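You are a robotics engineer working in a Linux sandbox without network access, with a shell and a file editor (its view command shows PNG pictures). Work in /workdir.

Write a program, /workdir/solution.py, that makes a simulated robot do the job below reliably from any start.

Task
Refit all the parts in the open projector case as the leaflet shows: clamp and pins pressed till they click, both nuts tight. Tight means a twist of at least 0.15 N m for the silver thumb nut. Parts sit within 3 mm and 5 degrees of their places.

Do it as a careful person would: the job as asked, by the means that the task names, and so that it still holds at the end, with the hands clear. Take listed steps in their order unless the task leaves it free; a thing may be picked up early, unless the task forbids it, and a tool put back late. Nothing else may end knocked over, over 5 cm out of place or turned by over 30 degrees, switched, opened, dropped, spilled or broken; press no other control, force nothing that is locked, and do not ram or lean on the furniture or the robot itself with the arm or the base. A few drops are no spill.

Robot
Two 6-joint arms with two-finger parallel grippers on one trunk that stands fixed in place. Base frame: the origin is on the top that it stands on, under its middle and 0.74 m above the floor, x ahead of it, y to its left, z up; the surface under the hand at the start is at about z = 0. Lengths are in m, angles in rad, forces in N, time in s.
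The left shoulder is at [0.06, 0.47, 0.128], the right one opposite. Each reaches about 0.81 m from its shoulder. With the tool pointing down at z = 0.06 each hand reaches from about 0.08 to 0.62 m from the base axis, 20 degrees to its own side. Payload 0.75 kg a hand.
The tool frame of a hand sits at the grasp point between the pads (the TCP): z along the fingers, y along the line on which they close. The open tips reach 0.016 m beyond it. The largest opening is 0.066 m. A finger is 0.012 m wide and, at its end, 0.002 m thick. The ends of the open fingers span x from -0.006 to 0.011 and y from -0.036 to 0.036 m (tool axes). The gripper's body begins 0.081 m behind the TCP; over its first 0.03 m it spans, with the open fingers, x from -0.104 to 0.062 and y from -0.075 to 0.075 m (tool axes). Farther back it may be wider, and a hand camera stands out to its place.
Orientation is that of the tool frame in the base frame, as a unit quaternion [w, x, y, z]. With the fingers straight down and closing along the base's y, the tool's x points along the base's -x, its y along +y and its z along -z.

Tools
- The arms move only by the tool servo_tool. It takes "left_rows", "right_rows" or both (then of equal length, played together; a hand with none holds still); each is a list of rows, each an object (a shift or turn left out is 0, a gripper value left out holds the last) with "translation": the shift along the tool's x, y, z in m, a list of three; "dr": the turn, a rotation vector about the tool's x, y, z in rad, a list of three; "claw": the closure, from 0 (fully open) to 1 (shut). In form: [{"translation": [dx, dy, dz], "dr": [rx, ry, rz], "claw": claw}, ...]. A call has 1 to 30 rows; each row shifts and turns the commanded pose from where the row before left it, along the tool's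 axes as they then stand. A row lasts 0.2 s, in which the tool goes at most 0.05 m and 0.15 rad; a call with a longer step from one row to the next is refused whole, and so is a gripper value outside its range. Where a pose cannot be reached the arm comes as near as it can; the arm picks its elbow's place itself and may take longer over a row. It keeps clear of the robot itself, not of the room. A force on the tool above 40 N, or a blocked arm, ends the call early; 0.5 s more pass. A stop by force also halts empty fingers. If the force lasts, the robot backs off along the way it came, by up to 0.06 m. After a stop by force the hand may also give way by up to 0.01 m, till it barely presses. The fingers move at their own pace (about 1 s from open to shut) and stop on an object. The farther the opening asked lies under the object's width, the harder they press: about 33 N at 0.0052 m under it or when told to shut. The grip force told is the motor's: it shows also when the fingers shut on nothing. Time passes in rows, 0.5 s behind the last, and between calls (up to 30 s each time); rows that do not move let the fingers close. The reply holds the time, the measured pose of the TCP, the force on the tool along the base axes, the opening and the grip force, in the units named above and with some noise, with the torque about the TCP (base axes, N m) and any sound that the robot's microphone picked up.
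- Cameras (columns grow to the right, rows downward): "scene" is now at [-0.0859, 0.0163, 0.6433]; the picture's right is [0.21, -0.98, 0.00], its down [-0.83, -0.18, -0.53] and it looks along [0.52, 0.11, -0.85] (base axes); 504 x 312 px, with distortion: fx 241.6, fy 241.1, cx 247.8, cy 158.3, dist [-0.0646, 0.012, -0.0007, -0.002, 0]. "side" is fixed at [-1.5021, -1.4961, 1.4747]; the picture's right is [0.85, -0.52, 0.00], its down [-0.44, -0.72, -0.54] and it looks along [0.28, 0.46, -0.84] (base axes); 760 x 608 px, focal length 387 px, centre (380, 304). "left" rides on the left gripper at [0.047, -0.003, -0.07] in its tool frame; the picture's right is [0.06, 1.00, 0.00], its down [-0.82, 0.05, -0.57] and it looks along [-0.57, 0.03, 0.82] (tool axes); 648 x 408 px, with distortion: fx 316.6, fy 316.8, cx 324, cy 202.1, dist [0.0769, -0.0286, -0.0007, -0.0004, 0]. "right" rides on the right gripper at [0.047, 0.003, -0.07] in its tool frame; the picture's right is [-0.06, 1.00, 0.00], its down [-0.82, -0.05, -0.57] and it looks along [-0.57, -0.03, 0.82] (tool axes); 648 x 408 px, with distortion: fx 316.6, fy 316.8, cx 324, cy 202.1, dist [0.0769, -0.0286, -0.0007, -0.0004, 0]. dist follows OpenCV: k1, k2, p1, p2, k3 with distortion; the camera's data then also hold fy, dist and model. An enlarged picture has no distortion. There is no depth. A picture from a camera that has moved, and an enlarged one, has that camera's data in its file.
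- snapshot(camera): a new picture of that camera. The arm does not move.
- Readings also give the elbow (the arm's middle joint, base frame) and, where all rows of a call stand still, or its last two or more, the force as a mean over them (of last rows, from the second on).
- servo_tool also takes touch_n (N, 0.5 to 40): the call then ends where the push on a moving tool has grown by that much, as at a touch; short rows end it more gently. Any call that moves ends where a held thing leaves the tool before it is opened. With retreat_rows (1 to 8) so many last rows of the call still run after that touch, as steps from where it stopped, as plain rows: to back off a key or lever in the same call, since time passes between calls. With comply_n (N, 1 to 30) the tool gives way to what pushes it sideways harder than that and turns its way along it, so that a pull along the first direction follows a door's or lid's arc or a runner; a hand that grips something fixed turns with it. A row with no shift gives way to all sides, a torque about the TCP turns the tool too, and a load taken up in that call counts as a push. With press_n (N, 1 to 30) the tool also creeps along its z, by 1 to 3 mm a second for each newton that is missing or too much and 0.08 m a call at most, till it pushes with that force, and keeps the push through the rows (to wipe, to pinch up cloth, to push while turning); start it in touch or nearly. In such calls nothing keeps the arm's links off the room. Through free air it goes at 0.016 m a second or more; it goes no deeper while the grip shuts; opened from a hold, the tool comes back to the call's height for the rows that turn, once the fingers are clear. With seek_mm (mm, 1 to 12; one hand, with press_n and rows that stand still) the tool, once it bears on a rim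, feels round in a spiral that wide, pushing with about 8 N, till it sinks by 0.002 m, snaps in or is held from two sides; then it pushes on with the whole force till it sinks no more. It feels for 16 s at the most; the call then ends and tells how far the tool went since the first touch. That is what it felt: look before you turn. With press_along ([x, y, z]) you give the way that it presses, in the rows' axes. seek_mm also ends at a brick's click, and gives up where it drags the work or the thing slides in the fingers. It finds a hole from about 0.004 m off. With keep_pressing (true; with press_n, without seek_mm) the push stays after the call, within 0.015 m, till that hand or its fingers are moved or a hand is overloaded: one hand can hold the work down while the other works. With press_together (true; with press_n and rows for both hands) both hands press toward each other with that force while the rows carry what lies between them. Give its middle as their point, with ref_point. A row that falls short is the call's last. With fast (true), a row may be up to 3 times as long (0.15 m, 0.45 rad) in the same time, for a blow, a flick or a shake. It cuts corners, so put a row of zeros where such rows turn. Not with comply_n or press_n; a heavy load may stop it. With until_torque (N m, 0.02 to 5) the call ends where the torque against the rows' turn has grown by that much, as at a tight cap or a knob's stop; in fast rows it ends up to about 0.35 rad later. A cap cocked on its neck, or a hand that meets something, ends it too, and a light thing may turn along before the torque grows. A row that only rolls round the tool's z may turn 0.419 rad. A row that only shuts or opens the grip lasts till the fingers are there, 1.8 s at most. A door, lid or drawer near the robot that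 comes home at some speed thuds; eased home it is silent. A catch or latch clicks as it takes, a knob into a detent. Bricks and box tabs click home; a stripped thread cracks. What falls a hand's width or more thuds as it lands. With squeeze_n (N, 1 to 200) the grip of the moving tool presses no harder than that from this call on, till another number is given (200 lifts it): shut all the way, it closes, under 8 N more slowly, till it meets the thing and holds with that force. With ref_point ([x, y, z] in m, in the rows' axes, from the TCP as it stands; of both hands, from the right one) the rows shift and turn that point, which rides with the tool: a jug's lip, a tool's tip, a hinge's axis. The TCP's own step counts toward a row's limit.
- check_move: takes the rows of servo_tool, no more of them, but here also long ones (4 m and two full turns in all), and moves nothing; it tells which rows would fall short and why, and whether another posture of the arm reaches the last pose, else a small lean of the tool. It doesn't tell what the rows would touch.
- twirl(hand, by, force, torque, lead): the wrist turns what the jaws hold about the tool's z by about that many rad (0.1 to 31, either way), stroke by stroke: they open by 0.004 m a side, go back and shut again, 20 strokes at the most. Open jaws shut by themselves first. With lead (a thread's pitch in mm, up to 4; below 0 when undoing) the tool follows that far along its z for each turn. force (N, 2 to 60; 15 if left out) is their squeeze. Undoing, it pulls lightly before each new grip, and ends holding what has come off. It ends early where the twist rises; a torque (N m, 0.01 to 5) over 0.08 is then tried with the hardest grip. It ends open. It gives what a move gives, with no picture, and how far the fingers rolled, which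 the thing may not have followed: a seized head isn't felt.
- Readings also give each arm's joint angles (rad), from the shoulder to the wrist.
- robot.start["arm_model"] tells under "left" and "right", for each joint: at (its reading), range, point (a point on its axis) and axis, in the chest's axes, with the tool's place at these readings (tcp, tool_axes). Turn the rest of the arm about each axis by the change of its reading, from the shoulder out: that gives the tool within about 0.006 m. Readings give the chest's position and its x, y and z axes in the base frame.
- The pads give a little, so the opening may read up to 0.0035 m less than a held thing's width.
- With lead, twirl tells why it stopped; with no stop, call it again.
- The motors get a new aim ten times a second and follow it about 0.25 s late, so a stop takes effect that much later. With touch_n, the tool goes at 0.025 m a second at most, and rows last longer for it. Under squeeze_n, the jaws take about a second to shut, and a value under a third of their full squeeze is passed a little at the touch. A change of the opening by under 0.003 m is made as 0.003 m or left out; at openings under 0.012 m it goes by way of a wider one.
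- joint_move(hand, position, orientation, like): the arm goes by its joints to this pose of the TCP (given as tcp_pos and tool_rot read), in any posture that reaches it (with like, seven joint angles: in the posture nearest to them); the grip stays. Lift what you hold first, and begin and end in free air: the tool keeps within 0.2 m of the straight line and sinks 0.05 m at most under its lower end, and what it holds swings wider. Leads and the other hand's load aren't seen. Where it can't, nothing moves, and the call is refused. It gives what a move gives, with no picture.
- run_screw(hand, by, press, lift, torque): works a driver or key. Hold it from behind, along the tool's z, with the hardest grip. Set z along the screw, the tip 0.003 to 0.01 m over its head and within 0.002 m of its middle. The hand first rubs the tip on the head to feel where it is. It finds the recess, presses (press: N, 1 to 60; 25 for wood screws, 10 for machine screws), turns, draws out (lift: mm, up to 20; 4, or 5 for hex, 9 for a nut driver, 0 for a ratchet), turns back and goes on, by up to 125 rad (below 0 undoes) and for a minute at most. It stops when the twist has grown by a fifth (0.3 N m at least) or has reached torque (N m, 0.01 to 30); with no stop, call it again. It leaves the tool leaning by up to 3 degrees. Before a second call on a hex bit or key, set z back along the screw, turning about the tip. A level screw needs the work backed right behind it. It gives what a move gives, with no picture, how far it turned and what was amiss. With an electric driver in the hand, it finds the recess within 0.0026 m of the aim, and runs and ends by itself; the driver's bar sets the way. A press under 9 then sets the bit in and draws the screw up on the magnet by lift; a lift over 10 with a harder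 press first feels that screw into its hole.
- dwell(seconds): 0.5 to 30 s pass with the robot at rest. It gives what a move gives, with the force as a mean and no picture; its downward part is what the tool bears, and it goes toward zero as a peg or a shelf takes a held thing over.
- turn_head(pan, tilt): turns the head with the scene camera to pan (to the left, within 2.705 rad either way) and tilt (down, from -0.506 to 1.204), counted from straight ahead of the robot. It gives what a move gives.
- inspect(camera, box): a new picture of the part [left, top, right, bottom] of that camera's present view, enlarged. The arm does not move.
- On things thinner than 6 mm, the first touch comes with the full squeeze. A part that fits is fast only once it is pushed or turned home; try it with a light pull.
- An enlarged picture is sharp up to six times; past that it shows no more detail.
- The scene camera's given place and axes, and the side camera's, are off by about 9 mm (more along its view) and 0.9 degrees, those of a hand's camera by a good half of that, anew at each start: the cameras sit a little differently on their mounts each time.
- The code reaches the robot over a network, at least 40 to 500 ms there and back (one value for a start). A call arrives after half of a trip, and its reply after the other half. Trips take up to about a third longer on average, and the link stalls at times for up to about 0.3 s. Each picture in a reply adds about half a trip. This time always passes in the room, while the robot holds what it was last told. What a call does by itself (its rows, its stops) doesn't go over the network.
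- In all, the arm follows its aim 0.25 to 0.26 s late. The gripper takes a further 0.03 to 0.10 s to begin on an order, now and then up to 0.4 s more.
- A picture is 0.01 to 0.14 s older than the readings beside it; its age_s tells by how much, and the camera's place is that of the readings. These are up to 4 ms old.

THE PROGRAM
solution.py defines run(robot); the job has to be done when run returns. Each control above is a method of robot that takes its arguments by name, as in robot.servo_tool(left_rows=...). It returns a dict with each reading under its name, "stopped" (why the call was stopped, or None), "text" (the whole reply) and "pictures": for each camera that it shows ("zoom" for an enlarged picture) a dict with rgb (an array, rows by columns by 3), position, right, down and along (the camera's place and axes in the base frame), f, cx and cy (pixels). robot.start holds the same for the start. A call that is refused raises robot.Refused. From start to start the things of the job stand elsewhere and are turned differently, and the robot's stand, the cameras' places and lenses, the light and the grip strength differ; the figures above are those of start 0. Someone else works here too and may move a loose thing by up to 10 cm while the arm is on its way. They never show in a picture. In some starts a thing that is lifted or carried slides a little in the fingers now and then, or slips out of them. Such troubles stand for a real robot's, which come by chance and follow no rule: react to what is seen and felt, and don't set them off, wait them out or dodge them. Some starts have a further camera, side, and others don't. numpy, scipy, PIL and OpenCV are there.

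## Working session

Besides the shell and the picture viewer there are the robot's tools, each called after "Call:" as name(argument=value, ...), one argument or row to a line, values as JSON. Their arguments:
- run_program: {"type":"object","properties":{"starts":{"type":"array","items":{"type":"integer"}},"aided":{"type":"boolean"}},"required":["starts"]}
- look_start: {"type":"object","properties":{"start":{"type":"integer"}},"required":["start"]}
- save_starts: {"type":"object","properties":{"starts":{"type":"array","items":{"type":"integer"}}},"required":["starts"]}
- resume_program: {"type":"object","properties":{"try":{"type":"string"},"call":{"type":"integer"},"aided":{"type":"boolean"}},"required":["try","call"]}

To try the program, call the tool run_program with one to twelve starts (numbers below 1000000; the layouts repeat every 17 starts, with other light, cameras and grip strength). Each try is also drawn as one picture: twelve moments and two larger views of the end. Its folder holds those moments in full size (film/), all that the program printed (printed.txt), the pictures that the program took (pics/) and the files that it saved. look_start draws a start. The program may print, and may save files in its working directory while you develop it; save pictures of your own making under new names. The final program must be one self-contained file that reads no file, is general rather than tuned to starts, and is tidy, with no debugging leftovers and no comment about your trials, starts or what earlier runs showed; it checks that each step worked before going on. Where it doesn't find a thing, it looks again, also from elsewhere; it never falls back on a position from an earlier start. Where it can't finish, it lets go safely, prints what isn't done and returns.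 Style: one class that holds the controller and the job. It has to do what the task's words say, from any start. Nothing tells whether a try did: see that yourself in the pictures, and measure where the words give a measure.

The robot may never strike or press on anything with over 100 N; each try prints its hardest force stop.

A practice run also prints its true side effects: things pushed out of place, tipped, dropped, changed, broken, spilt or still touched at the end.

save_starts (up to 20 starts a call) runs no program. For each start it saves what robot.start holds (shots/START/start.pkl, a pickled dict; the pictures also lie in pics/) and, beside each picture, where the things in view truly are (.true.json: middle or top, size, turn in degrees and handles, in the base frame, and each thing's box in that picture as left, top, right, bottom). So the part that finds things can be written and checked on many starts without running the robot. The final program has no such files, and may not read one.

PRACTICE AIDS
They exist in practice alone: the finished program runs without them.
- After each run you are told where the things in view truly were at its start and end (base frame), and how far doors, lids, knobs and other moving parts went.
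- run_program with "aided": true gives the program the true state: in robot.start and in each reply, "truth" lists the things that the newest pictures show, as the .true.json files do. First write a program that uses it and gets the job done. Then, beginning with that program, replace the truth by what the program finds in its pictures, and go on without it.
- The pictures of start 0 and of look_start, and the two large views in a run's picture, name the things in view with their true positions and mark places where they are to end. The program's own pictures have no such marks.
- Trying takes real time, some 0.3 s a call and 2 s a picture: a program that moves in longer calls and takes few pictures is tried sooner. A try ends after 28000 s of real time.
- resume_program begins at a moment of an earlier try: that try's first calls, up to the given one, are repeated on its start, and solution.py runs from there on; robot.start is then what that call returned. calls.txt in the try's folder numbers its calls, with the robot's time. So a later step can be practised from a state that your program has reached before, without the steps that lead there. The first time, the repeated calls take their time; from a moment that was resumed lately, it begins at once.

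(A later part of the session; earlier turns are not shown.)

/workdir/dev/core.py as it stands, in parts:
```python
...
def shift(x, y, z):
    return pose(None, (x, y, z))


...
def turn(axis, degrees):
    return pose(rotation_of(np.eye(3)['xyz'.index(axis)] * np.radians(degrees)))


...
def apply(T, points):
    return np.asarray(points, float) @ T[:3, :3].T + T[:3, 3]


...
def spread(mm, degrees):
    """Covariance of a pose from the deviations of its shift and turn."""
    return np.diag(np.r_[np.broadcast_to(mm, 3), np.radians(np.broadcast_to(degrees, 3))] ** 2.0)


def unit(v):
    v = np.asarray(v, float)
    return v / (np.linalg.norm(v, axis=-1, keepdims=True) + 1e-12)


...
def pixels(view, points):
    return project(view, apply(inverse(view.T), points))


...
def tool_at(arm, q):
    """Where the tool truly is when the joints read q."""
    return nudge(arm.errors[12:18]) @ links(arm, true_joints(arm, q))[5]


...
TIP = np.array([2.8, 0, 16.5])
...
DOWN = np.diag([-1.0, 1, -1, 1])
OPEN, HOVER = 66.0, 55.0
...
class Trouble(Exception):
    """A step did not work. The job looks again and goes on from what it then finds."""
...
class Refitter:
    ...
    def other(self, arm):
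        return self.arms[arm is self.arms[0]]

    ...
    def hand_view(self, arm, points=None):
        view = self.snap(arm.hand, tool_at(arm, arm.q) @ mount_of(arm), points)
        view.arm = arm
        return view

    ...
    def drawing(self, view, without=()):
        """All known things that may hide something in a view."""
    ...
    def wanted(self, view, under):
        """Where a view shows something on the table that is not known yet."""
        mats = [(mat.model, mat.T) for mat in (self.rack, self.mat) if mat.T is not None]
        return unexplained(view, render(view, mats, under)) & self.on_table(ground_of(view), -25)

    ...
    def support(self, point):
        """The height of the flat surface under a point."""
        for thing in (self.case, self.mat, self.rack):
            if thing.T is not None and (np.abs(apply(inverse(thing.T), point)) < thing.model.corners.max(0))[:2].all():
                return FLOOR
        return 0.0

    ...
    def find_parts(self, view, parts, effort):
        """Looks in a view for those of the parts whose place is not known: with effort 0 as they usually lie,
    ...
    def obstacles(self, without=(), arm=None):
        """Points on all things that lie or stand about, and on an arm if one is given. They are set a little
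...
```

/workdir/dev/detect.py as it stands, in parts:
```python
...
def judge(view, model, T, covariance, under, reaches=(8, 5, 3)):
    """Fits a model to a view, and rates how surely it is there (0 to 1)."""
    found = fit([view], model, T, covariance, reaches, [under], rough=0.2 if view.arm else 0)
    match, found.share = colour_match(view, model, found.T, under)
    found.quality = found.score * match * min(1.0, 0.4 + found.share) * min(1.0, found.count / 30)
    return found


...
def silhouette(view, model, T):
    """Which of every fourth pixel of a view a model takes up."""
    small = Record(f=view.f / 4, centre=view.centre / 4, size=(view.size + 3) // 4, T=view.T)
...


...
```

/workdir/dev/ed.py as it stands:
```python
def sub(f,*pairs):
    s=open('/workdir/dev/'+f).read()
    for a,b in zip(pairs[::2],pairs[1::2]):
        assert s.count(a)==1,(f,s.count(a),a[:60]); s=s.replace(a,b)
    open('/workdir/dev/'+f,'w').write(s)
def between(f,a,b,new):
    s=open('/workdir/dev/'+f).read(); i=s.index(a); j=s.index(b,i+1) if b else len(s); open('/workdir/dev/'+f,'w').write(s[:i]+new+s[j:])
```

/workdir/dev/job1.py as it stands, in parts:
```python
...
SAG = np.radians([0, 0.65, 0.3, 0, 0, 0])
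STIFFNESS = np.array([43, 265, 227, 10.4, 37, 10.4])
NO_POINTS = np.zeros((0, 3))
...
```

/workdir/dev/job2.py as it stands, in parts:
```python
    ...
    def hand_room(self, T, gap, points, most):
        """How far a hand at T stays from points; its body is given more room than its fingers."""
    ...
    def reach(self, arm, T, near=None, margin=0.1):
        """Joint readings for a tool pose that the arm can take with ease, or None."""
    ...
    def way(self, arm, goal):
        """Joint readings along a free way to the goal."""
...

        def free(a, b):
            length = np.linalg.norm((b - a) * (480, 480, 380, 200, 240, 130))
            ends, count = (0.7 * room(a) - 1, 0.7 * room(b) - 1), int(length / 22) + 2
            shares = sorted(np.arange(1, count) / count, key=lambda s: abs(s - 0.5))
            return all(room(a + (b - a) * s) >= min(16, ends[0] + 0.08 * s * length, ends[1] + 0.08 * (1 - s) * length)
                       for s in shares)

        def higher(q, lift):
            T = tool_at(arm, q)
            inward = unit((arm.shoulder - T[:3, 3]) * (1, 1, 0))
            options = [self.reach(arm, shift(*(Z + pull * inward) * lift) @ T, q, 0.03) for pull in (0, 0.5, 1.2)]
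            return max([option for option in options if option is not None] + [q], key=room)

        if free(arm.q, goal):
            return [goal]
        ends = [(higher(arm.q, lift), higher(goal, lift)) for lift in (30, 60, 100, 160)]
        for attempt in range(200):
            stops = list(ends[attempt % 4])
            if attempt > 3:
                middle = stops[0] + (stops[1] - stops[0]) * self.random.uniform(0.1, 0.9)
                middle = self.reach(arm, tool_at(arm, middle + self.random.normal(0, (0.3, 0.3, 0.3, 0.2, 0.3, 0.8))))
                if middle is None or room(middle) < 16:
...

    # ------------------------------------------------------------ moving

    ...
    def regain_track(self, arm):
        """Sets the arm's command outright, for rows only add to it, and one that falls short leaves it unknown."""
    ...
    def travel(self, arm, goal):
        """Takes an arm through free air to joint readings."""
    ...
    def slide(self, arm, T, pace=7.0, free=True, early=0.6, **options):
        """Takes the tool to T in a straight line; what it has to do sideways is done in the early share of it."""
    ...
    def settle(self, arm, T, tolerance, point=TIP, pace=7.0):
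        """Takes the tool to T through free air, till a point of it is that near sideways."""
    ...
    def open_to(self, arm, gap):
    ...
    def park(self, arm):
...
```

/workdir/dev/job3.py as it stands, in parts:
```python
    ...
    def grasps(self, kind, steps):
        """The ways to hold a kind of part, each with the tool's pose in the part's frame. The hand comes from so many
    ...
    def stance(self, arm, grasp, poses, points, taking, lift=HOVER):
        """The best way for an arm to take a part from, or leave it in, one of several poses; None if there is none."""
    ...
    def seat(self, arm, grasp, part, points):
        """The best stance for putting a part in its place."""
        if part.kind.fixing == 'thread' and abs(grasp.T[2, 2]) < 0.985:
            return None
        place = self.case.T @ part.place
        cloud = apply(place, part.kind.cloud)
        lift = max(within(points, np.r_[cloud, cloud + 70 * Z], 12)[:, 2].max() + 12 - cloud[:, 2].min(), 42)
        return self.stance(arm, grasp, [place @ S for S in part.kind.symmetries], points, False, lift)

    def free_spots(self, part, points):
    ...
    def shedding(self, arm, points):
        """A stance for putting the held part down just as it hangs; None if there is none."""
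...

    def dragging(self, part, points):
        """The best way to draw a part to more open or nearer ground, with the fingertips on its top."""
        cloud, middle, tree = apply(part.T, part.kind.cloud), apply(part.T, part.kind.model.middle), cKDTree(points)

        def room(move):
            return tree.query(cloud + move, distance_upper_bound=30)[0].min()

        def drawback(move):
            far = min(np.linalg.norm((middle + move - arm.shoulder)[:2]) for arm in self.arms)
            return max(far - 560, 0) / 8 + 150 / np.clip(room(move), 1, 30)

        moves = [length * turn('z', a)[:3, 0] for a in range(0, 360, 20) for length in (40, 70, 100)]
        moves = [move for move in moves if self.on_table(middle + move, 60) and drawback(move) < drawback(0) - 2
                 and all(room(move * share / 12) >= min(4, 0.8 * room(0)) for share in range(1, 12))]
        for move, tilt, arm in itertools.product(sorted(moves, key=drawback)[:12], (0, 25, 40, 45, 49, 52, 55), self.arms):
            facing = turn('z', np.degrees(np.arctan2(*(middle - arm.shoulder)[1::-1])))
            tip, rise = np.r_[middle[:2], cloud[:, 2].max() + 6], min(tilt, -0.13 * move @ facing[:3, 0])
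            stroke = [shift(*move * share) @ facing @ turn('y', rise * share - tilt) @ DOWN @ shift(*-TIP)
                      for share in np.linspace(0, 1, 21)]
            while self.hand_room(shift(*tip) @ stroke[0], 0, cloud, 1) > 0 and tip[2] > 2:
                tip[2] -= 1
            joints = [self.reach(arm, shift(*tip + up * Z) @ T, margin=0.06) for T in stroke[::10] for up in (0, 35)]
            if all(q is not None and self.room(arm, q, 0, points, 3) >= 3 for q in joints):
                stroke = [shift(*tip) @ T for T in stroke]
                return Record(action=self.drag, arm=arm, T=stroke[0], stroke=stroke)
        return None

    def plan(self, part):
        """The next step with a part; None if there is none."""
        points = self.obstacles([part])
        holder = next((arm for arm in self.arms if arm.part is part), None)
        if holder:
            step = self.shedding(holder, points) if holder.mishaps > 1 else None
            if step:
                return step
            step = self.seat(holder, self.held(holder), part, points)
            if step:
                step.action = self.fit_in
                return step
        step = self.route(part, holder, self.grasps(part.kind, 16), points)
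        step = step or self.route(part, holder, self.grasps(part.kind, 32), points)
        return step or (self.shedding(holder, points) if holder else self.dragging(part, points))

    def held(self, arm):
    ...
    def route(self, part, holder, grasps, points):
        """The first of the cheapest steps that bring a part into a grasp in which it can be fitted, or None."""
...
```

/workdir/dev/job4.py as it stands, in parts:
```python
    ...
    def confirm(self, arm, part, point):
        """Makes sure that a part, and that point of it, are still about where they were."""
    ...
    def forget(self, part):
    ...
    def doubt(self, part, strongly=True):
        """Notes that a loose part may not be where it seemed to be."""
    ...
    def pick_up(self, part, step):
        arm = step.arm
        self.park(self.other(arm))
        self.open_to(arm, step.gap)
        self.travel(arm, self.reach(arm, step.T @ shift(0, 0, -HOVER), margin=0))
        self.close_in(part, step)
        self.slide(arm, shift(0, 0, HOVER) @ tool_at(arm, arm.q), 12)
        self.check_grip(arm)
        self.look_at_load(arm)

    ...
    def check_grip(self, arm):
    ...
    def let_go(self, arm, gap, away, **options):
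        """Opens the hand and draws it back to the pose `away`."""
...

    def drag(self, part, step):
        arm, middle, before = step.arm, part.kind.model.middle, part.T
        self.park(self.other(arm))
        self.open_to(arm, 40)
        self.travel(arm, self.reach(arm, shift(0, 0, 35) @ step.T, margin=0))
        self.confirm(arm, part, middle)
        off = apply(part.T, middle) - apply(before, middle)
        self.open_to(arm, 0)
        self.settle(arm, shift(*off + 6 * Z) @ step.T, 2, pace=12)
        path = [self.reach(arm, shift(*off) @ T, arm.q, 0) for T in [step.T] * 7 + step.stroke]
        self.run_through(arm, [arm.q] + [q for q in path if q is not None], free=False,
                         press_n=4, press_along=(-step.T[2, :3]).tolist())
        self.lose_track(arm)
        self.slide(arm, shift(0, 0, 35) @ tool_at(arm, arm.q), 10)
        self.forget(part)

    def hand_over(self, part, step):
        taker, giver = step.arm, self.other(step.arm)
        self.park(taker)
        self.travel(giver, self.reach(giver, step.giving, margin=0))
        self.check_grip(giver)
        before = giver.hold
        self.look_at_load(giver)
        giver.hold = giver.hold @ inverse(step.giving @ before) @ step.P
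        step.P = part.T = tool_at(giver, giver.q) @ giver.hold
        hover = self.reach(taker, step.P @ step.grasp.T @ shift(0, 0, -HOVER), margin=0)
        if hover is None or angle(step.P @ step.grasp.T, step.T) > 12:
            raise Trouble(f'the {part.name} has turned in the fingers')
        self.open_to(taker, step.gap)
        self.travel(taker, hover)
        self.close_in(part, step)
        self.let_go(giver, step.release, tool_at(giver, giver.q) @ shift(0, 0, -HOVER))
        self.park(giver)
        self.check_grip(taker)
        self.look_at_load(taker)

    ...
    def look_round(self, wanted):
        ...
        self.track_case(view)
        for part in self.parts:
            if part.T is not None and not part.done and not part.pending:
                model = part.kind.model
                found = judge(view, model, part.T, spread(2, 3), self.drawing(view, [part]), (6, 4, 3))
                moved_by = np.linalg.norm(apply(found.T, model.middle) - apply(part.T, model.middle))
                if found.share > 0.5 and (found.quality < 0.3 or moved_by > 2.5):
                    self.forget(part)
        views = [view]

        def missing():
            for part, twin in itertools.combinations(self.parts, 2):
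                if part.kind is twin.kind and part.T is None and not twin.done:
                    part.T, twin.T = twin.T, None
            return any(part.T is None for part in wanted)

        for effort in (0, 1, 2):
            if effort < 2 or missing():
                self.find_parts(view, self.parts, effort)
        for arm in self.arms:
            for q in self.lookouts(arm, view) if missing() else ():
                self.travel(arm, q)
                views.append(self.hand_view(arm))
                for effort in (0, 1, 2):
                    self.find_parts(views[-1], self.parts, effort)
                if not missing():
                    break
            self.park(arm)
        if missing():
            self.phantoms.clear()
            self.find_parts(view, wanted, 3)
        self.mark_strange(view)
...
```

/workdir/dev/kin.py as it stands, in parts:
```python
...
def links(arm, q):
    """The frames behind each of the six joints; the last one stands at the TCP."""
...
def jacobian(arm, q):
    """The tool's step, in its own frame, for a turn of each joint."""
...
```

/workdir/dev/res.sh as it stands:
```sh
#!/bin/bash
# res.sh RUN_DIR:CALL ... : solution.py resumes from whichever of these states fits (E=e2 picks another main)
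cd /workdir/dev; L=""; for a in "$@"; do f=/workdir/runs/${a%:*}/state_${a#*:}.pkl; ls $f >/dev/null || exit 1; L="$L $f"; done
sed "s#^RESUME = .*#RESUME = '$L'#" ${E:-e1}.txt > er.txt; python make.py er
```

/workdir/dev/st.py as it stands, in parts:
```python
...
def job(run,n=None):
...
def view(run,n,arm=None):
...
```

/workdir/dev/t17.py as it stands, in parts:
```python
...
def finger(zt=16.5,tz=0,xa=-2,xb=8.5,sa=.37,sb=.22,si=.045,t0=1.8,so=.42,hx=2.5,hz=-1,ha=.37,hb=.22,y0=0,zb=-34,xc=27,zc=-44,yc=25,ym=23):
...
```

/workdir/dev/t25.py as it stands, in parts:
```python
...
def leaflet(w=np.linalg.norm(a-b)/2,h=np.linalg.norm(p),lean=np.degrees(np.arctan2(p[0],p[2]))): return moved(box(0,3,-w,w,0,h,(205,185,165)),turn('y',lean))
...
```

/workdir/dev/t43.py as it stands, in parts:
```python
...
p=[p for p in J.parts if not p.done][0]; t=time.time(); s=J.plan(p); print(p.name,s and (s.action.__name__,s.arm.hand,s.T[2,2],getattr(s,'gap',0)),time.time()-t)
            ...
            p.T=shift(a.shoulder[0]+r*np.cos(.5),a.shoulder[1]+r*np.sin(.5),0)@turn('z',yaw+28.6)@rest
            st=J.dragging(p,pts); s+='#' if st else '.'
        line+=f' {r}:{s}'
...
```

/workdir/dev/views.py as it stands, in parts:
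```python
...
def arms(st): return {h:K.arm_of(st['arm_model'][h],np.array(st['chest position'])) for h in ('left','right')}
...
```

View /workdir/v/a.png

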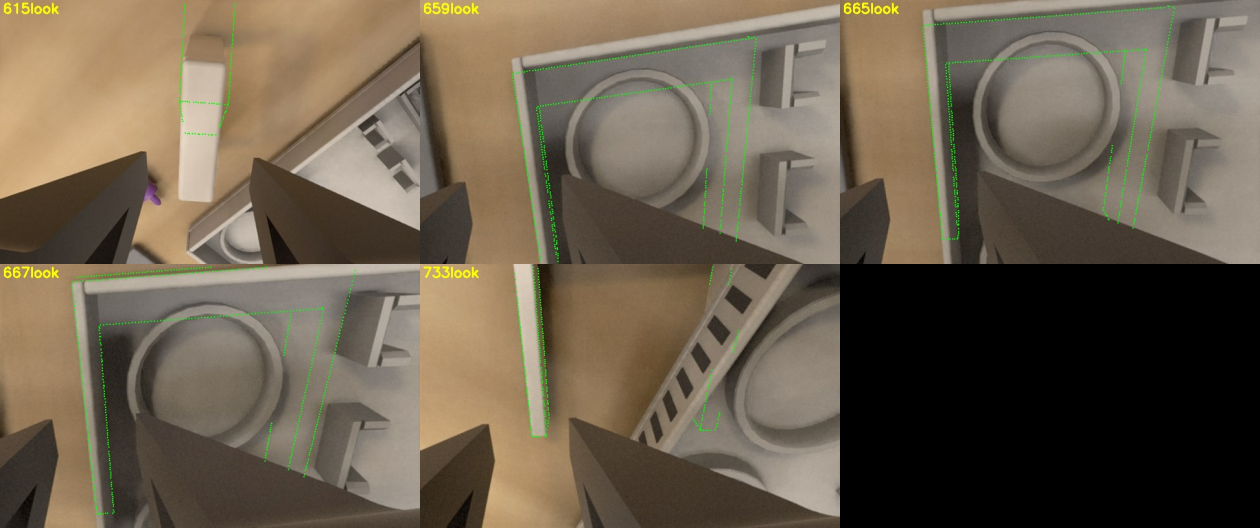

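```bash
cd /workdir/dev; export OMP_NUM_THREADS=1 OPENBLAS_NUM_THREADS=1; cat > /tmp/e.py <<'EOF'
from ed import *
between('job2.py', "        def free(a, b):", "        def higher(", '''        def span(a, b):
            return np.linalg.norm((b - a) * (480, 480, 380, 200, 240, 130))

        def free(a, b):
            length = span(a, b)
            ends, count = (0.7 * room(a) - 1, 0.7 * room(b) - 1), int(length / 22) + 2
            shares = sorted(np.arange(1, count) / count, key=lambda s: abs(s - 0.5))
            return all(room(a + (b - a) * s) >= min(16, ends[0] + 0.08 * s * length, ends[1] + 0.08 * (1 - s) * length)
                       for s in shares)

''')
between('job2.py', "        if free(arm.q, goal):", "    # ------------------------------------------------------------ moving", '''        def grown(tree, q):
            """Joins joint readings to one of the chains in a tree, and gives the longer chain or None."""
            chains = sorted(tree, key=lambda chain: span(chain[-1], q) + 0.5 * sum(map(span, chain, chain[1:])))
            chain = next((chain + [q] for chain in chains[:3] if free(chain[-1], q)), None)
            tree += [chain] * bool(chain)
            return chain

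        def shortened(stops):
            if len(stops) < 3:
                return stops[1:]
            k = next((k for k in range(len(stops) - 1, 1, -1) if free(stops[0], stops[k])), 1)
            return [stops[k]] + shortened(stops[k:])

        if free(arm.q, goal):
            return [goal]
        trees = [[arm.q]], [[goal]]
        for lift in (30, 60, 100, 160):
            out, home = grown(trees[0], higher(arm.q, lift)), grown(trees[1], higher(goal, lift))
            if out and home and free(out[-1], home[-1]):
                return out[1:] + home[::-1]
        for attempt in range(900):
            near = trees[attempt % 2][self.random.integers(len(trees[attempt % 2]))][-1]
            q = near + (goal - arm.q) * self.random.uniform(0, 0.6) * (-1) ** attempt
            q = q + self.random.normal(0, (0.3, 0.3, 0.3, 0.2, 0.3, 0.8)) * self.random.uniform(0.2, 1.3)
            q = self.reach(arm, tool_at(arm, q), q)
            if q is not None and room(q) >= 16:
                out, home = (grown(tree, q) for tree in trees)
                if out and home:
                    return shortened(out + home[-2::-1])
        raise Trouble(f'the {arm.hand} arm finds no free way')

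''')
sub('job3.py', """        return self.stance(arm, grasp, [place @ S for S in part.kind.symmetries], points, False, lift)
""", """        step = self.stance(arm, grasp, [place @ S for S in part.kind.symmetries], points, False, lift)
        if step and step.T[2, 2] > -0.985:
            step.cost += {'click': 30, 'friction': 3}.get(part.kind.fixing, 0)
        return step
""", "self.dragging(part, points))", "self.pushing(part, points))")
between('job3.py', "    def dragging(", "        cloud, middle, tree", '''    def pushing(self, part, points):
        """The best way to push a part to more open or nearer ground with the shut fingers; None if there is none."""
''')
between('job3.py', "        for move, tilt, arm in itertools.product(", "    def plan(", '''        for move, tilt, arm in itertools.product(sorted(moves, key=drawback)[:24], (0, 25, 40, 45, 50, 55), self.arms):
            T = turn('z', np.degrees(np.arctan2(*(middle - arm.shoulder)[1::-1]))) @ turn('y', -tilt) @ DOWN @ shift(*-TIP)
            T = shift(*middle[:2], self.support(middle) + 4 - apply(T, self.finger.model.corners)[:, 2].min()) @ T
            behind = [shift(*-back * unit(move)) @ T for back in range(0, 120, 3)]
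            rooms = [self.hand_room(each, 0, cloud, 8) for each in behind]
            touch, start = (behind[np.flatnonzero(np.array(rooms[:-1]) < least).max(initial=0) + 1] for least in (0, 8))
            end, over = shift(*move) @ touch, shift(0, 0, cloud[:, 2].max() + 30)
            joints = [self.reach(arm, each, margin=0.06) for each in (over @ T, over @ start, start, touch, end, over @ end)]
            if all(q is not None and self.room(arm, q, 0, points, 3) >= 3 for q in joints):
                return Record(action=self.push_aside, arm=arm, T=T, start=start, end=end, over=over)
        return None

''')
between('job4.py', "    def drag(", "    def hand_over(", '''    def push_aside(self, part, step):
        arm, middle, before = step.arm, part.kind.model.middle, part.T
        self.park(self.other(arm))
        self.open_to(arm, 40)
        self.travel(arm, self.reach(arm, step.over @ step.T, margin=0))
        self.confirm(arm, part, middle)
        off = shift(*apply(part.T, middle) - apply(before, middle))
        self.open_to(arm, 0)
        self.slide(arm, step.over @ off @ step.start, 10, early=1)
        self.settle(arm, shift(0, 0, 3) @ off @ step.start, 3)
        self.forget(part)
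        self.slide(arm, off @ step.end, 4, free=False, early=1)
        self.slide(arm, step.over @ off @ step.end, 10, free=False)

''')
sub('job4.py', """        self.slide(arm, shift(0, 0, HOVER) @ tool_at(arm, arm.q), 12)
        self.check_grip(arm)
""", """        low = tool_at(arm, arm.q)
        if self.slide(arm, shift(0, 0, HOVER) @ low, 12)[f'{arm.hand}_ft_force'][2] < -10:
            self.regain_track(arm)
            self.slide(arm, low, 5, free=False)
            self.let_go(arm, step.gap, low @ shift(0, 0, -HOVER))
            self.doubt(part)
            raise Trouble(f'what the fingers got is too heavy for the {part.name}')
        self.check_grip(arm)
""",
"""        for effort in (0, 1, 2):
            if effort < 2 or missing():
                self.find_parts(view, self.parts, effort)
""", """        self.find_parts(view, self.parts, 0)
        self.find_parts(view, self.parts, 1 + missing())
""",
"""                for effort in (0, 1, 2):
                    self.find_parts(views[-1], self.parts, effort)
""", """                seen = self.hand_view(arm)
                for effort in (0, 2):
                    self.find_parts(seen, self.parts, effort)
""", "                views.append(self.hand_view(arm))\n", "", "        views = [view]\n", "")
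EOF
PYTHONPATH=. python /tmp/e.py; python make.py; sed -n 1,18p detect.py; cat > t60.py <<'EOF'
from st import *
import time
J=job('028_start8',635); v=view('028_start8',634); part=J.parts[8]; T0=part.T; part.T=None
under=J.drawing(v); w=J.wanted(v,under); sh=silhouette(v,part.kind.model,T0); f=judge(v,part.kind.model,T0,spread(2,3),under,(4,3)); print('phantom',T0[:3,3],f.quality,f.share,w[sh].mean())
for e in (0,1,2):
    part.T=None; t=time.time(); J.find_parts(v,[part],e); print(e,None if part.T is None else (apply(part.T,part.kind.model.middle),part.T[2,:3],round(part.quality,2)),time.time()-t)
u,vv=pixels(v,[(210,50,10)])[0].astype(int); im=v.rgb.copy(); im2=im.copy(); im2[w]=(255,0,255)
a=np.s_[max(vv-200,0):vv+200,u-250:u+250]; cv2.imwrite('/workdir/v/a.png',np.hstack([im[a],im2[a]])[:,:,::-1])
J=job('028_start9',743); arm=J.arms[0]; part=arm.part; s=J.plan(part)
goal=J.reach(arm,shift(0,0,s.lift)@s.T,margin=0)
for k in range(3):
    t=time.time(); W=J.way(arm,goal); print([tool_at(arm,q)[:3,3] for q in W],[round(q[5],1) for q in W],time.time()-t)
EOF
python t60.py
```

```text
2465 lines
from vision import *
from parts import *


def turned_rests(model, rests, symmetries=(np.eye(4),), step=6.0):
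    """Poses of rest in all headings that look different, so close that the model's ends move by `step` mm."""
    poses = []
    for rest in rests:
        span = 360 / sum(abs(rest[2, :3] @ S[:3, :3] @ rest[2, :3] - 1) < 1e-3 for S in symmetries)
        count = int(np.ceil(np.radians(span) * max(model.radius, 25) / step)) if span > 20 else 1
        poses += [turn('z', span * k / count) @ rest for k in range(count)]
    return poses


def leaning(model, rest, axis, degrees):
    T = turn(axis, degrees) @ rest
    return shift(0, 0, -apply(T, model.corners)[:, 2].min()) @ T

phantom [538.4 100.9   8.3] 0.4991483473601274 0.36666668618866044 0.12807881773399016
0 (array([539.4,  70.9,   7.8]), array([-0., -1., -0.]), np.float64(0.47)) 3.643869161605835
1 (array([243.7,  34.8,  19.9]), array([-0.1, -1. ,  0.2]), np.float64(0.42)) 4.2996556758880615
2 (array([170.6,  75.9,  21.4]), array([0. , 0.2, 1. ]), np.float64(0.61)) 9.184066772460938Traceback (most recent call last):
  File "/workdir/dev/t60.py", line 7, in <module>
    u,vv=pixels(v,[(210,50,10)])[0].astype(int); im=v.rgb.copy(); im2=im.copy(); im2[w]=(255,0,255)
                                                                                 ~~~^^^
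IndexError: boolean index did not match indexed array along axis 0; size of axis is 1247 but size of corresponding boolean axis is 312
```

View /workdir/v/a.png

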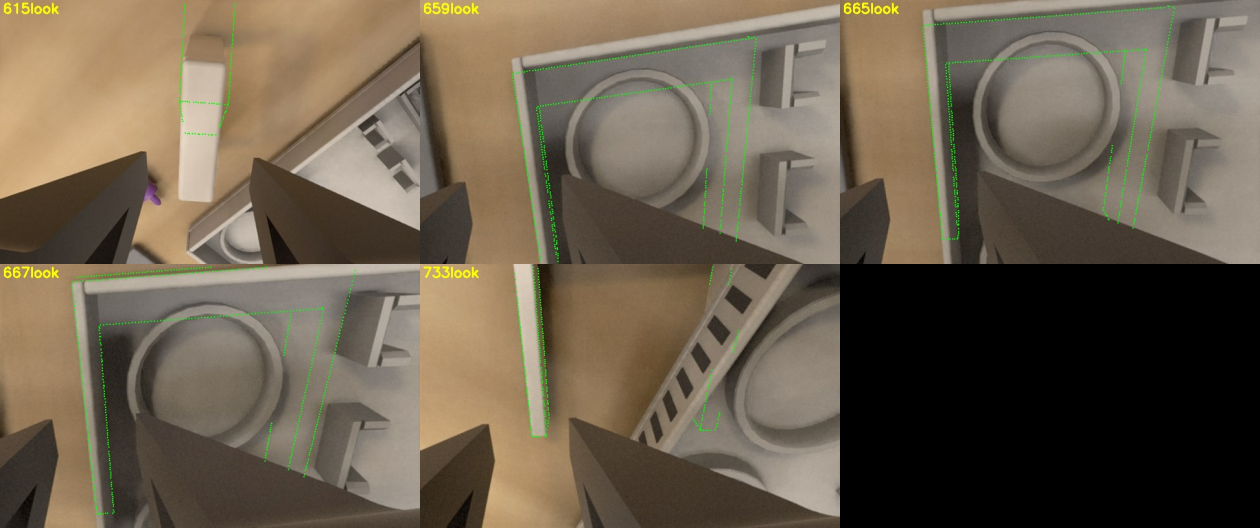

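```bash
cd /workdir/dev; export OMP_NUM_THREADS=1 OPENBLAS_NUM_THREADS=1; cat > /tmp/e.py <<'EOF'
from ed import *
sub('job4.py', """        self.find_parts(view, self.parts, 0)
        self.find_parts(view, self.parts, 1 + missing())
""", """        self.find_parts(view, self.parts, 2)
""", """                seen = self.hand_view(arm)
                for effort in (0, 2):
                    self.find_parts(seen, self.parts, effort)
""", """                self.find_parts(self.hand_view(arm), self.parts, 2)
""")
EOF
PYTHONPATH=. python /tmp/e.py; python make.py; cat > t60.py <<'EOF'
from st import *
import time
J=job('028_start9',743); arm=J.arms[0]; part=arm.part; s=J.plan(part)
goal=J.reach(arm,shift(0,0,s.lift)@s.T,margin=0)
for k in range(3):
    t=time.time(); W=J.way(arm,goal); print([tool_at(arm,q)[:3,3] for q in W],[round(q[5],1) for q in W],time.time()-t)
for run,n in (('028_start8',505),('028_start8',522)):
    J=job(run,n); p=J.parts[8]; t=time.time(); s=J.plan(p); print(run,s.action.__name__,s.arm.hand,s.cost,'grasp z',s.grasp.T[2,2],time.time()-t)
J=job('026_start7',1000); p=J.parts[14]; t=time.time(); s=J.plan(p); print(s.action.__name__,s.arm.hand,s.T[2,2],apply(p.T,p.kind.model.middle),[apply(x,TIP) for x in (s.T,s.start,s.end)],time.time()-t)
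EOF
sed -i 's/J.dragging/J.pushing/' t43.py; (timeout 560 python t43.py > /tmp/t43.txt 2>&1 &); timeout 550 python t60.py; sleep 60; cat /tmp/t43.txt
```

```text
2462 lines
[array([610.4, 480.6,  99.5]), array([574.4, 479.9, 129.5]), array([137.8, -45.2, 139.2]), array([137.8, -45.2, 109.2]), array([137.8, -45.2,  79.2])] [np.float64(-2.7), np.float64(-2.7), np.float64(1.4), np.float64(1.4), np.float64(1.3)] 0.29189562797546387
[array([610.4, 480.6,  99.5]), array([574.4, 479.9, 129.5]), array([137.8, -45.2, 139.2]), array([137.8, -45.2, 109.2]), array([137.8, -45.2,  79.2])] [np.float64(-2.7), np.float64(-2.7), np.float64(1.4), np.float64(1.4), np.float64(1.3)] 0.2935476303100586
[array([610.4, 480.6,  99.5]), array([574.4, 479.9, 129.5]), array([137.8, -45.2, 139.2]), array([137.8, -45.2, 109.2]), array([137.8, -45.2,  79.2])] [np.float64(-2.7), np.float64(-2.7), np.float64(1.4), np.float64(1.4), np.float64(1.3)] 0.3013947010040283
028_start8 pick_up right 3.147017972718923 grasp z 1.8369701987210297e-16 6.828944444656372
028_start8 hand_over left 4.720833333333333 grasp z -0.9238795325112865 2.1236765384674072
push_aside right -0.6427876096865394 [654.6  36.1   9. ] [array([654.6,  36.1,   8.1]), array([680.1,  -8.1,   8.1]), array([646.6,  49.9,   8.1])] 12.986506223678589
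```

```bash
cd /workdir/dev; export OMP_NUM_THREADS=1 OPENBLAS_NUM_THREADS=1; cat /tmp/t43.txt; grep -n "def palm_shape" -A12 scenery.py; grep -n "def leaflet_shape" -A10 scenery.py; cat > t61.py <<'EOF'
from st import *
for run,n in (('028_start8',505),('028_start9',600)):
    J=job(run,n); p=J.parts[8]; p.T=p.T; pts=J.obstacles([p]); print(run,J.leaflet.T[:3,3],(J.case.T@p.place)[:3,3])
    for arm in J.arms:
        out=[]
        for g in J.grasps(p.kind,32):
            if g.T[2,2]<-0.9:
                s=J.seat(arm,g,p,pts)
                if s: out.append((round(s.cost,1),round(np.degrees(np.arccos(-g.T[2,2]))),g.middle[0],g.width))
        print(arm.hand,[tuple(map(float,o)) for o in sorted(out)[:8]])
        for g in J.grasps(p.kind,32):
            if g.T[2,2]<-0.999 and g.middle[0]==0:
                for S in p.kind.symmetries:
                    T=J.case.T@p.place@S@g.T; q=J.reach(arm,T); print('  vertical',T[:3,0],None if q is None else (q,J.room(arm,q,23,pts,12),J.hand_room(T,23,apply(J.leaflet.T,J.leaflet.cloud),30)))
EOF
python t61.py
```

```text
180:def palm_shape():
181-    """The rail, the camera, and the housing behind them."""
182-    shape = box(-21, 21, -75, 75, -100, -72, DARK) + box(35, 64, -24, 24, -125, -71, DARK)
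183-    return shape + box(-104, 40, -28, 28, -135, -93, DARK) + box(-36, 36, -36, 36, -225, -100, DARK)
184-
185-
186-def link_shapes(arm):
187-    """The shapes that turn with an arm's first three joints."""
188-    upper = box(-24, 24, -48, 48, 0, 45, DARK) + box(-14, 14, -14, 14, 45, arm.upper[2], DARK)
189-    upper += box(-22, arm.upper[0] + 24, -46, 46, arm.upper[2] - 24, arm.upper[2] + 24, DARK)
190-    fore = box(-24, 24, -46, 46, -24, 50, DARK) + box(-24, 24, -26, 26, 50, arm.fore + 20, DARK)
191-    return [box(-26, 26, -48, 48, -50, 22, DARK), upper, fore]
192-
65:def leaflet_shape():
66-    return moved(box(0, 3, -213, 213, 0, 303, PAPER), turn('y', 35.5))
67-
68-
69-# ---------------------------------------------------------------- the parts
70-
71-def frame_shape(colour, half_length=29, half_width=3, height=52, bar=6):
72-    rings = [[(x, s * (half_length - inset), height / 2 + t * (height / 2 - inset))
73-              for s, t in ((-1, -1), (1, -1), (1, 1), (-1, 1))]
74-             for x, inset in ((-half_width, 0), (half_width, 0), (half_width, bar), (-half_width, bar))]
75-    return loft(rings, colour, closed=True)
028_start8 [579.5 181.    0.2] [478.9  59.8   8. ]
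left [(33.2, 11.0, -16.0, 16.0), (33.3, 23.0, -16.0, 16.0), (33.8, 11.0, -16.0, 16.0), (34.0, 23.0, -16.0, 16.0), (34.0, 23.0, -16.0, 16.0), (34.2, 11.0, 0.0, 16.0), (34.7, 23.0, 0.0, 16.0), (35.0, 11.0, 0.0, 16.0)]
  vertical [-1. -0.  0.] None
  vertical [1. 0. 0.] None
right []
  vertical [-1. -0.  0.] None
  vertical [1. 0. 0.] None
028_start9 [598.8 125.6  -3.6] [168.9 240.2   8. ]
left [(33.1, 11.0, -16.0, 16.0), (33.1, 23.0, -16.0, 16.0), (33.6, 11.0, 0.0, 16.0), (33.8, 23.0, -16.0, 16.0), (33.9, 11.0, -16.0, 16.0), (34.2, 23.0, -16.0, 16.0), (34.6, 23.0, 0.0, 16.0), (34.7, 11.0, 0.0, 16.0)]
  vertical [1. 0. 0.] (array([ 1.2, -0.2,  2.3,  0.1,  1. , -1.9]), np.float64(4.098092559012457), 30)
  vertical [-1. -0.  0.] (array([ 1.1, -0.2,  2.3,  0.1,  1. ,  1.2]), np.float64(4.0978957758274746), 30)
right []
  vertical [1. 0. 0.] None
  vertical [-1. -0.  0.] None
```

```bash
cd /workdir/dev; export OMP_NUM_THREADS=1 OPENBLAS_NUM_THREADS=1; cat /tmp/t43.txt; cat > t62.py <<'EOF'
from st import *
import sys
np.set_printoptions(precision=2,suppress=True,linewidth=200)
def show(run,n,tcp):
    J=job(run,n); arm=J.arms[0]; D=np.loadtxt(f'/workdir/runs/{run}/joints.txt',converters={0:lambda s:float(s=='True')})
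    P=np.array([links(arm,d[7:13])[5][:3,3] for d in D]); k=np.flatnonzero((np.linalg.norm(P-tcp,axis=1)<4)&(D[:,0]==0))
    q0=D[k[0],7:13]
    for d in D[k[0]:k[-1]+2]:
        cmd,q,F,M=d[1:7],d[7:13],d[13:16],d[16:19]; T=links(arm,q)[5]
        Jg=jacobian(arm,q); tau=Jg.T@np.r_[T[:3,:3].T@F,T[:3,:3].T@M*1000]/1000
        print('lead',np.degrees(cmd-q),'moved',np.degrees(q-q0),'tau',tau,'Fz',F[2])
show('028_start8',543,(457.4,61.2,75.9))
EOF
python t62.py; grep -n "def jacobian" -A12 kin.py
```

```text
lead [-0.15 -1.95  0.09 -0.33 -0.26  0.3 ] moved [0. 0. 0. 0. 0. 0.] tau [ 0.73  0.03 -2.18 -0.09 -1.84 -0.02] Fz -0.7
lead [-0.11 -1.62 -0.12 -0.45 -0.    0.37] moved [-0.04 -0.2   0.68  0.03 -0.81  0.17] tau [ 0.9  -1.7  -3.34 -0.11 -2.07  0.08] Fz 2.2
lead [-0.1  -1.68  0.17 -0.5  -0.27  0.49] moved [-0.05 -0.2   0.68  0.03 -0.82  0.15] tau [ 1.13 -1.11 -2.92 -0.   -1.98  0.04] Fz 1.2
lead [-0.1  -1.68  0.26 -0.5  -0.31  0.51] moved [-0.05 -0.24  0.74  0.02 -0.84  0.16] tau [ 0.45 -1.05 -2.55 -0.2  -1.67  0.02] Fz 1.2
lead [0.33 0.51 0.09 0.96 0.74 0.52] moved [-0.48 -0.36  0.67  1.61 -0.31 -0.08] tau [-1.11 -4.18 -2.63 -1.08 -0.66 -0.12] Fz 6.5
lead [0.59 0.44 0.42 0.88 0.34 0.66] moved [-0.48 -0.24  0.43  1.67 -0.04 -0.16] tau [-1.48 -4.54 -2.59 -1.18 -0.4  -0.13] Fz 7.4
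lead [0.74 0.9  0.87 1.89 0.57 0.71] moved [-0.63 -0.19  0.35  2.41  0.03 -0.21] tau [-1.12 -8.88 -6.19 -1.75 -1.52 -0.21] Fz 14.8
lead [0.86 1.02 0.89 1.5  0.54 0.99] moved [-0.76 -0.26  0.42  2.77 -0.08 -0.43] tau [-0.64 -9.55 -7.47 -1.71 -2.19 -0.19] Fz 16.0
lead [1.2  1.59 1.33 2.13 0.78 1.25] moved [-1.1  -0.32  0.34  3.89 -0.01 -0.69] tau [ -1.16 -13.38  -9.8   -2.29  -2.52  -0.32] Fz 22.7
lead [1.49 1.94 1.5  2.08 1.03 1.6 ] moved [-1.39 -0.41  0.38  4.8  -0.16 -1.03] tau [ -1.29 -15.13 -12.05  -2.52  -3.66  -0.37] Fz 25.4
lead [1.58 2.27 1.64 2.62 1.2  1.46] moved [-1.49 -0.47  0.45  5.13 -0.2  -0.87] tau [ -2.45 -15.25 -10.07  -2.69  -2.13  -0.4 ] Fz 25.8
lead [1.87 2.65 1.7  2.59 1.52 1.67] moved [-1.78 -0.6   0.58  6.03 -0.38 -1.08] tau [ -2.27 -18.35 -14.87  -3.11  -4.69  -0.47] Fz 30.6
lead [1.45 1.54 1.16 1.53 1.04 1.05] moved [-1.36  0.78  1.32  7.96  0.22 -0.44] tau [ -2.08 -11.74  -8.95  -1.9   -2.6   -0.18] Fz 19.3
33:def jacobian(arm, q):
34-    """The tool's step, in its own frame, for a turn of each joint."""
35-    frames = links(arm, q)
36-    back = inverse(frames[5])
37-    return np.array([adjoint(back @ T)[:, 3 + axis] for T, axis in zip(frames, (2, 1, 1, 2, 1, 2))]).T * arm.signs
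38-
39-
40-def joints_for(arm, T, near=None):
41-    """Joint angles, elbow up, for a tool pose: those next to `near`, else with the wrist unflipped.
42-    They may lie beyond the limits; None if the pose is out of reach."""
43-    x, y, z = T[:3, 3] - arm.reach * T[:3, 2] - arm.shoulder
44-    out, upper = np.hypot(x, y), np.hypot(*arm.upper[::2])
45-    bend = (out ** 2 + z ** 2 - upper ** 2 - arm.fore ** 2) / (2 * upper * arm.fore)
```

```bash
cd /workdir/dev; export OMP_NUM_THREADS=1 OPENBLAS_NUM_THREADS=1; cat /tmp/t43.txt; cat > t62.py <<'EOF'
from st import *
import sys
np.set_printoptions(precision=2,suppress=True,linewidth=200)
rows=[]
for run in sorted(glob.glob('/workdir/runs/02[368]_start*')):
    run=run.split('/')[-1]; J=job(run); D=np.loadtxt(f'/workdir/runs/{run}/joints.txt',converters={0:lambda s:float(s=='True')})
    for d in D[np.isfinite(D).all(1)]:
        arm=J.arms[int(d[0])]; cmd,q,F,M=d[1:7],d[7:13],d[13:16],d[16:19]; T=links(arm,q)[5]
        if np.abs(cmd-q).max()>0.15: continue
        Jg=jacobian(arm,q); tau=-Jg.T@np.r_[T[:3,:3].T@F,T[:3,:3].T@M*1000]/1000
        rows.append(np.r_[cmd-q,tau,F[2],q[2]])
R=np.array(rows); print(len(R))
for name,m in (('all',R[:,13]>1.0),('pressed',(R[:,13]>1.0)&(R[:,12]>10)),('stretched',(R[:,13]<1.0)&(R[:,12]>10))):
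  print(name,m.sum())
  for j in range(6):
    x,y=R[m,j],R[m,6+j]; k,c=np.polyfit(x,y,1); r=np.corrcoef(x,y)[0,1]; print('  ',j+1,'k %.1f  inv %.1f c %.2f r %.2f  lead sd %.2f max %.1f'%(k,k/r**2,c,r,np.degrees(x.std()),np.degrees(np.abs(x).max())))
m=np.abs(R[:,3])>np.radians(1.0); print(np.c_[np.degrees(R[m,3]),R[m,9],R[m,9]/R[m,3],R[m,12],R[m,13]][::max(1,m.sum()//25)])
EOF
python t62.py
```

```text
11577
all 10625
   1 k 32.0  inv 171.4 c -0.00 r 0.43  lead sd 0.28 max 2.0
   2 k 104.5  inv 265.7 c 1.75 r 0.63  lead sd 0.66 max 3.7
   3 k 127.6  inv 261.1 c 1.29 r 0.70  lead sd 0.52 max 3.2
   4 k 28.7  inv 99.6 c 0.01 r 0.54  lead sd 0.32 max 3.6
   5 k 27.0  inv 486.2 c -0.01 r 0.24  lead sd 0.39 max 6.4
   6 k 2.7  inv 17.8 c 0.01 r 0.39  lead sd 0.37 max 3.1
pressed 1326
   1 k 59.4  inv 100.4 c -0.04 r 0.77  lead sd 0.37 max 2.0
   2 k 173.0  inv 360.9 c 3.91 r 0.69  lead sd 0.45 max 2.8
   3 k 169.9  inv 304.2 c 2.55 r 0.75  lead sd 0.43 max 2.5
   4 k 67.5  inv 85.7 c 0.03 r 0.89  lead sd 0.48 max 3.6
   5 k 66.2  inv 173.4 c -0.03 r 0.62  lead sd 0.42 max 2.1
   6 k 6.9  inv 12.7 c 0.01 r 0.73  lead sd 0.46 max 2.2
stretched 15
   1 k 87.9  inv 92.0 c -0.54 r 0.98  lead sd 0.90 max 2.1
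   2 k 150.7  inv 183.2 c 8.58 r 0.91  lead sd 1.56 max 3.1
   3 k 48.5  inv 288.0 c 5.72 r 0.41  lead sd 1.20 max 2.4
   4 k 47.0  inv 52.4 c 0.28 r 0.95  lead sd 0.67 max 1.6
   5 k -33.0  inv -227.4 c 1.19 r -0.38  lead sd 0.48 max 1.3
   6 k 5.3  inv 14.5 c 0.01 r 0.60  lead sd 0.31 max 0.7
[[  1.02   0.3   16.74  -0.3    1.78]
 [  1.88   0.19   5.91   0.8    1.91]
 [  1.59  -0.15  -5.34   2.9    1.98]
 [  1.35   0.01   0.63  -4.8    2.05]
 [  1.52   0.21   7.92  -0.5    1.91]
 [ -2.44   0.15  -3.6    3.4    2.16]
 [  1.15   0.13   6.41   2.     1.71]
 [  1.03   0.22  12.27  -3.7    1.43]
 [  2.78  -0.25  -5.14  -1.4    2.11]
 [  2.07   0.19   5.38   0.9    2.07]
 [  1.52   0.03   1.18   1.3    1.56]
 [  1.23   1.07  49.8   -5.1    1.93]
 [  1.5    0.94  35.84  -4.6    1.91]
 [  1.13  -0.3  -15.08   0.     2.19]
 [  1.09  -0.12  -6.52  -2.2    1.05]
 [ -1.38   0.02  -0.85  -1.9    0.52]
 [ -1.76  -2.39  77.5   15.9    1.92]
 [ -1.35  -2.2   93.62  15.     1.92]
 [ -3.6   -3.97  63.04  31.5    1.93]
 [  1.09   1.38  72.34   3.3    2.19]
 [  2.03   1.64  46.36  17.     1.23]
 [ -1.15  -0.34  16.79   4.4    1.27]
 [  1.57   1.57  57.32  28.5    0.88]
 [  1.02  -0.2  -11.36   2.1    2.25]
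 [ -1.56  -2.27  83.33  14.3    1.92]
 [ -2.37  -2.8   67.63  15.8    1.93]
 [  2.62   2.69  58.77  25.8    1.12]]
```

```bash
cd /workdir/dev; export OMP_NUM_THREADS=1 OPENBLAS_NUM_THREADS=1; cat /tmp/t43.txt; pgrep -af t43; cat > /tmp/e.py <<'EOF'
from ed import *
sub('job1.py', "STIFFNESS = np.array([43, 265, 227, 10.4, 37, 10.4])", "STIFFNESS = np.array([77, 260, 227, 72, 85, 10])")
sub('job3.py', """        if step and step.T[2, 2] > -0.985:
            step.cost += {'click': 30, 'friction': 3}.get(part.kind.fixing, 0)
""", """        if step and part.kind.fixing:
            step.cost += 40 * (1 + step.T[2, 2])
""", """        step = self.route(part, holder, self.grasps(part.kind, 16), points)
        step = step or self.route(part, holder, self.grasps(part.kind, 32), points)
        return step or (self.shedding(holder, points) if holder else self.pushing(part, points))
""", """        for steps in (32,) if part.kind.fixing == 'click' else (16, 32):
            step = self.route(part, holder, self.grasps(part.kind, steps), points)
            if step:
                return step
        return self.shedding(holder, points) if holder else self.pushing(part, points)
""")
EOF
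PYTHONPATH=. python /tmp/e.py; python make.py; cat > t60.py <<'EOF'
from st import *
import time
for run,n,k in (('028_start8',505,8),('028_start8',522,8),('028_start10',1000,15),('028_start5',900,16)):
    J=job(run,n); p=J.parts[k]
    if k>8:
        for a in J.arms: a.part=None
    t=time.time(); s=J.plan(p); print(run,p.name,s.action.__name__,s.arm.hand,s.cost,'grasp z',s.grasp.T[2,2],time.time()-t)
EOF
timeout 500 python t60.py; cat /tmp/t43.txt
```

```text
9796 timeout 560 python t43.py
2464 lines
028_start8 clamp pick_up right 3.147017972718923 grasp z 1.8369701987210297e-16 13.11202883720398
028_start8 clamp hand_over left 3.654166666666667 grasp z -0.9807852804032304 3.976896286010742
028_start10 first pin pick_up left 2.505997734102651 grasp z -1.0 8.385571956634521
028_start5 second pin pick_up left 3.131433193292182 grasp z -1.0 7.124555349349976
```

```bash
cd /workdir/dev; export OMP_NUM_THREADS=1 OPENBLAS_NUM_THREADS=1; pkill -f t43.py; cat > /tmp/e.py <<'EOF'
from ed import *
sub('job3.py', """            behind = [shift(*-back * unit(move)) @ T for back in range(0, 120, 3)]
""", """            if self.reach(arm, shift(*-15 * unit(move)) @ T, margin=0.06) is None:
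                continue
            behind = [shift(*-back * unit(move)) @ T for back in range(0, 90, 3)]
""", "sorted(moves, key=drawback)[:24]", "sorted(moves, key=drawback)")
EOF
PYTHONPATH=. python /tmp/e.py; python make.py; cat > t43.py <<'EOF'
from st import *
import time
J=job('020_start15',1051); a=J.arms[1]; J.walls=[]
pts=np.array([[0,0,500]],np.float32)
for p in [J.parts[i] for i in eval(sys.argv[1])]:
    k=p.kind; line=p.name[:12].ljust(12); t=time.time()
    for x,y in ((620,0),(655,0),(660,-40),(700,-100)):
        s=''
        for yaw in range(0,180,60):
            rest=shift(*-apply(k.rests[0],k.model.middle)*(1,1,0))@k.rests[0]
            p.T=shift(x,y,0)@turn('z',yaw+10)@rest
            st=J.pushing(p,pts); s+='#' if st else '.'
        line+=f' {x},{y}:{s}'
    print(line,'%.1f'%(time.time()-t),flush=True)
EOF
(timeout 500 python t43.py 6,17 > /tmp/t43.txt 2>&1 &); timeout 500 python t43.py 14,15,12; cat /tmp/t43.txt; ./res.sh 026_start7:1000 028_start8:543
```

```text
2466 lines
main board   620,0:### 655,0:### 660,-40:### 700,-100:... 13.0
first pin    620,0:### 655,0:### 660,-40:### 700,-100:### 4.0
first speake 620,0:### 655,0:### 660,-40:### 700,-100:... 7.1
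lens barrel  620,0:### 655,0:### 660,-40:### 700,-100:... 15.4
2466 lines
```

Call:
resume_program(
  try="026_start7",
  call=1000,
  aided=true,
)

```text
start 7: the program ran to its end; ended at 1469 s after 173 calls; force stops 0; side effects: none; picture: runs/029_start7/film.png
truly, at the start (base frame, m): open projector case middle [0.368, 0.262, 0.038], turned -88.0 degrees; blue fresnel lens middle [0.247, 0.514, 0.034], turned -89.0 degrees; red heat glass middle [0.245, 0.602, 0.034], turned -89.0 degrees; green picture panel middle [0.247, 0.47, 0.034], turned -89.0 degrees; yellow fresnel lens middle [0.246, 0.558, 0.034], turned -89.0 degrees; orange folding mirror middle [0.333, 0.515, 0.034], turned -89.0 degrees; white air filter middle [0.331, 0.603, 0.033], turned -89.0 degrees; cooling fan middle [0.599, 0.578, 0.025], turned -178.0 degrees; brown power board middle [0.467, 0.586, 0.01], turned 14.0 degrees; finned lamp block middle [0.145, 0.627, 0.025], turned 11.0 degrees; light funnel middle [0.603, 0.665, 0.024], turned 149.0 degrees; lens barrel middle [0.266, 0.015, 0.035], turned -162.0 degrees; optics cover middle [0.432, -0.018, 0.01], turned -91.0 degrees; green main board middle [0.647, 0.012, 0.009], turned 57.0 degrees; round speaker middle [0.608, -0.113, 0.012], turned -159.0 degrees; round speaker middle [0.463, -0.135, 0.012], turned -14.0 degrees
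truly, at the end (base frame, m): open projector case middle [0.368, 0.262, 0.038], turned -88.0 degrees; blue fresnel lens middle [0.422, 0.309, 0.034], turned -87.0 degrees; red heat glass middle [0.423, 0.285, 0.034], turned -87.0 degrees; green picture panel middle [0.423, 0.261, 0.034], turned -87.0 degrees; yellow fresnel lens middle [0.425, 0.237, 0.034], turned -88.0 degrees; orange folding mirror middle [0.428, 0.164, 0.034], turned -43.0 degrees; white air filter middle [0.345, 0.406, 0.033], turned -88.0 degrees; cooling fan middle [0.346, 0.372, 0.033], turned -88.0 degrees; brown power board middle [0.275, 0.262, 0.034], turned -178.0 degrees; finned lamp block middle [0.418, 0.397, 0.033], turned -88.0 degrees; light funnel middle [0.419, 0.351, 0.032], turned -88.0 degrees; lens barrel middle [0.301, 0.158, 0.035], turned -87.0 degrees; optics cover middle [0.432, -0.018, 0.01], turned -91.0 degrees; green main board middle [0.635, 0.044, 0.009], turned 56.0 degrees; round speaker middle [0.28, 0.336, 0.02], turned -122.0 degrees; round speaker middle [0.278, 0.388, 0.02], turned 156.0 degrees
Not fitted: main board, first pin, second pin, cover, first nut, second nut.
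```

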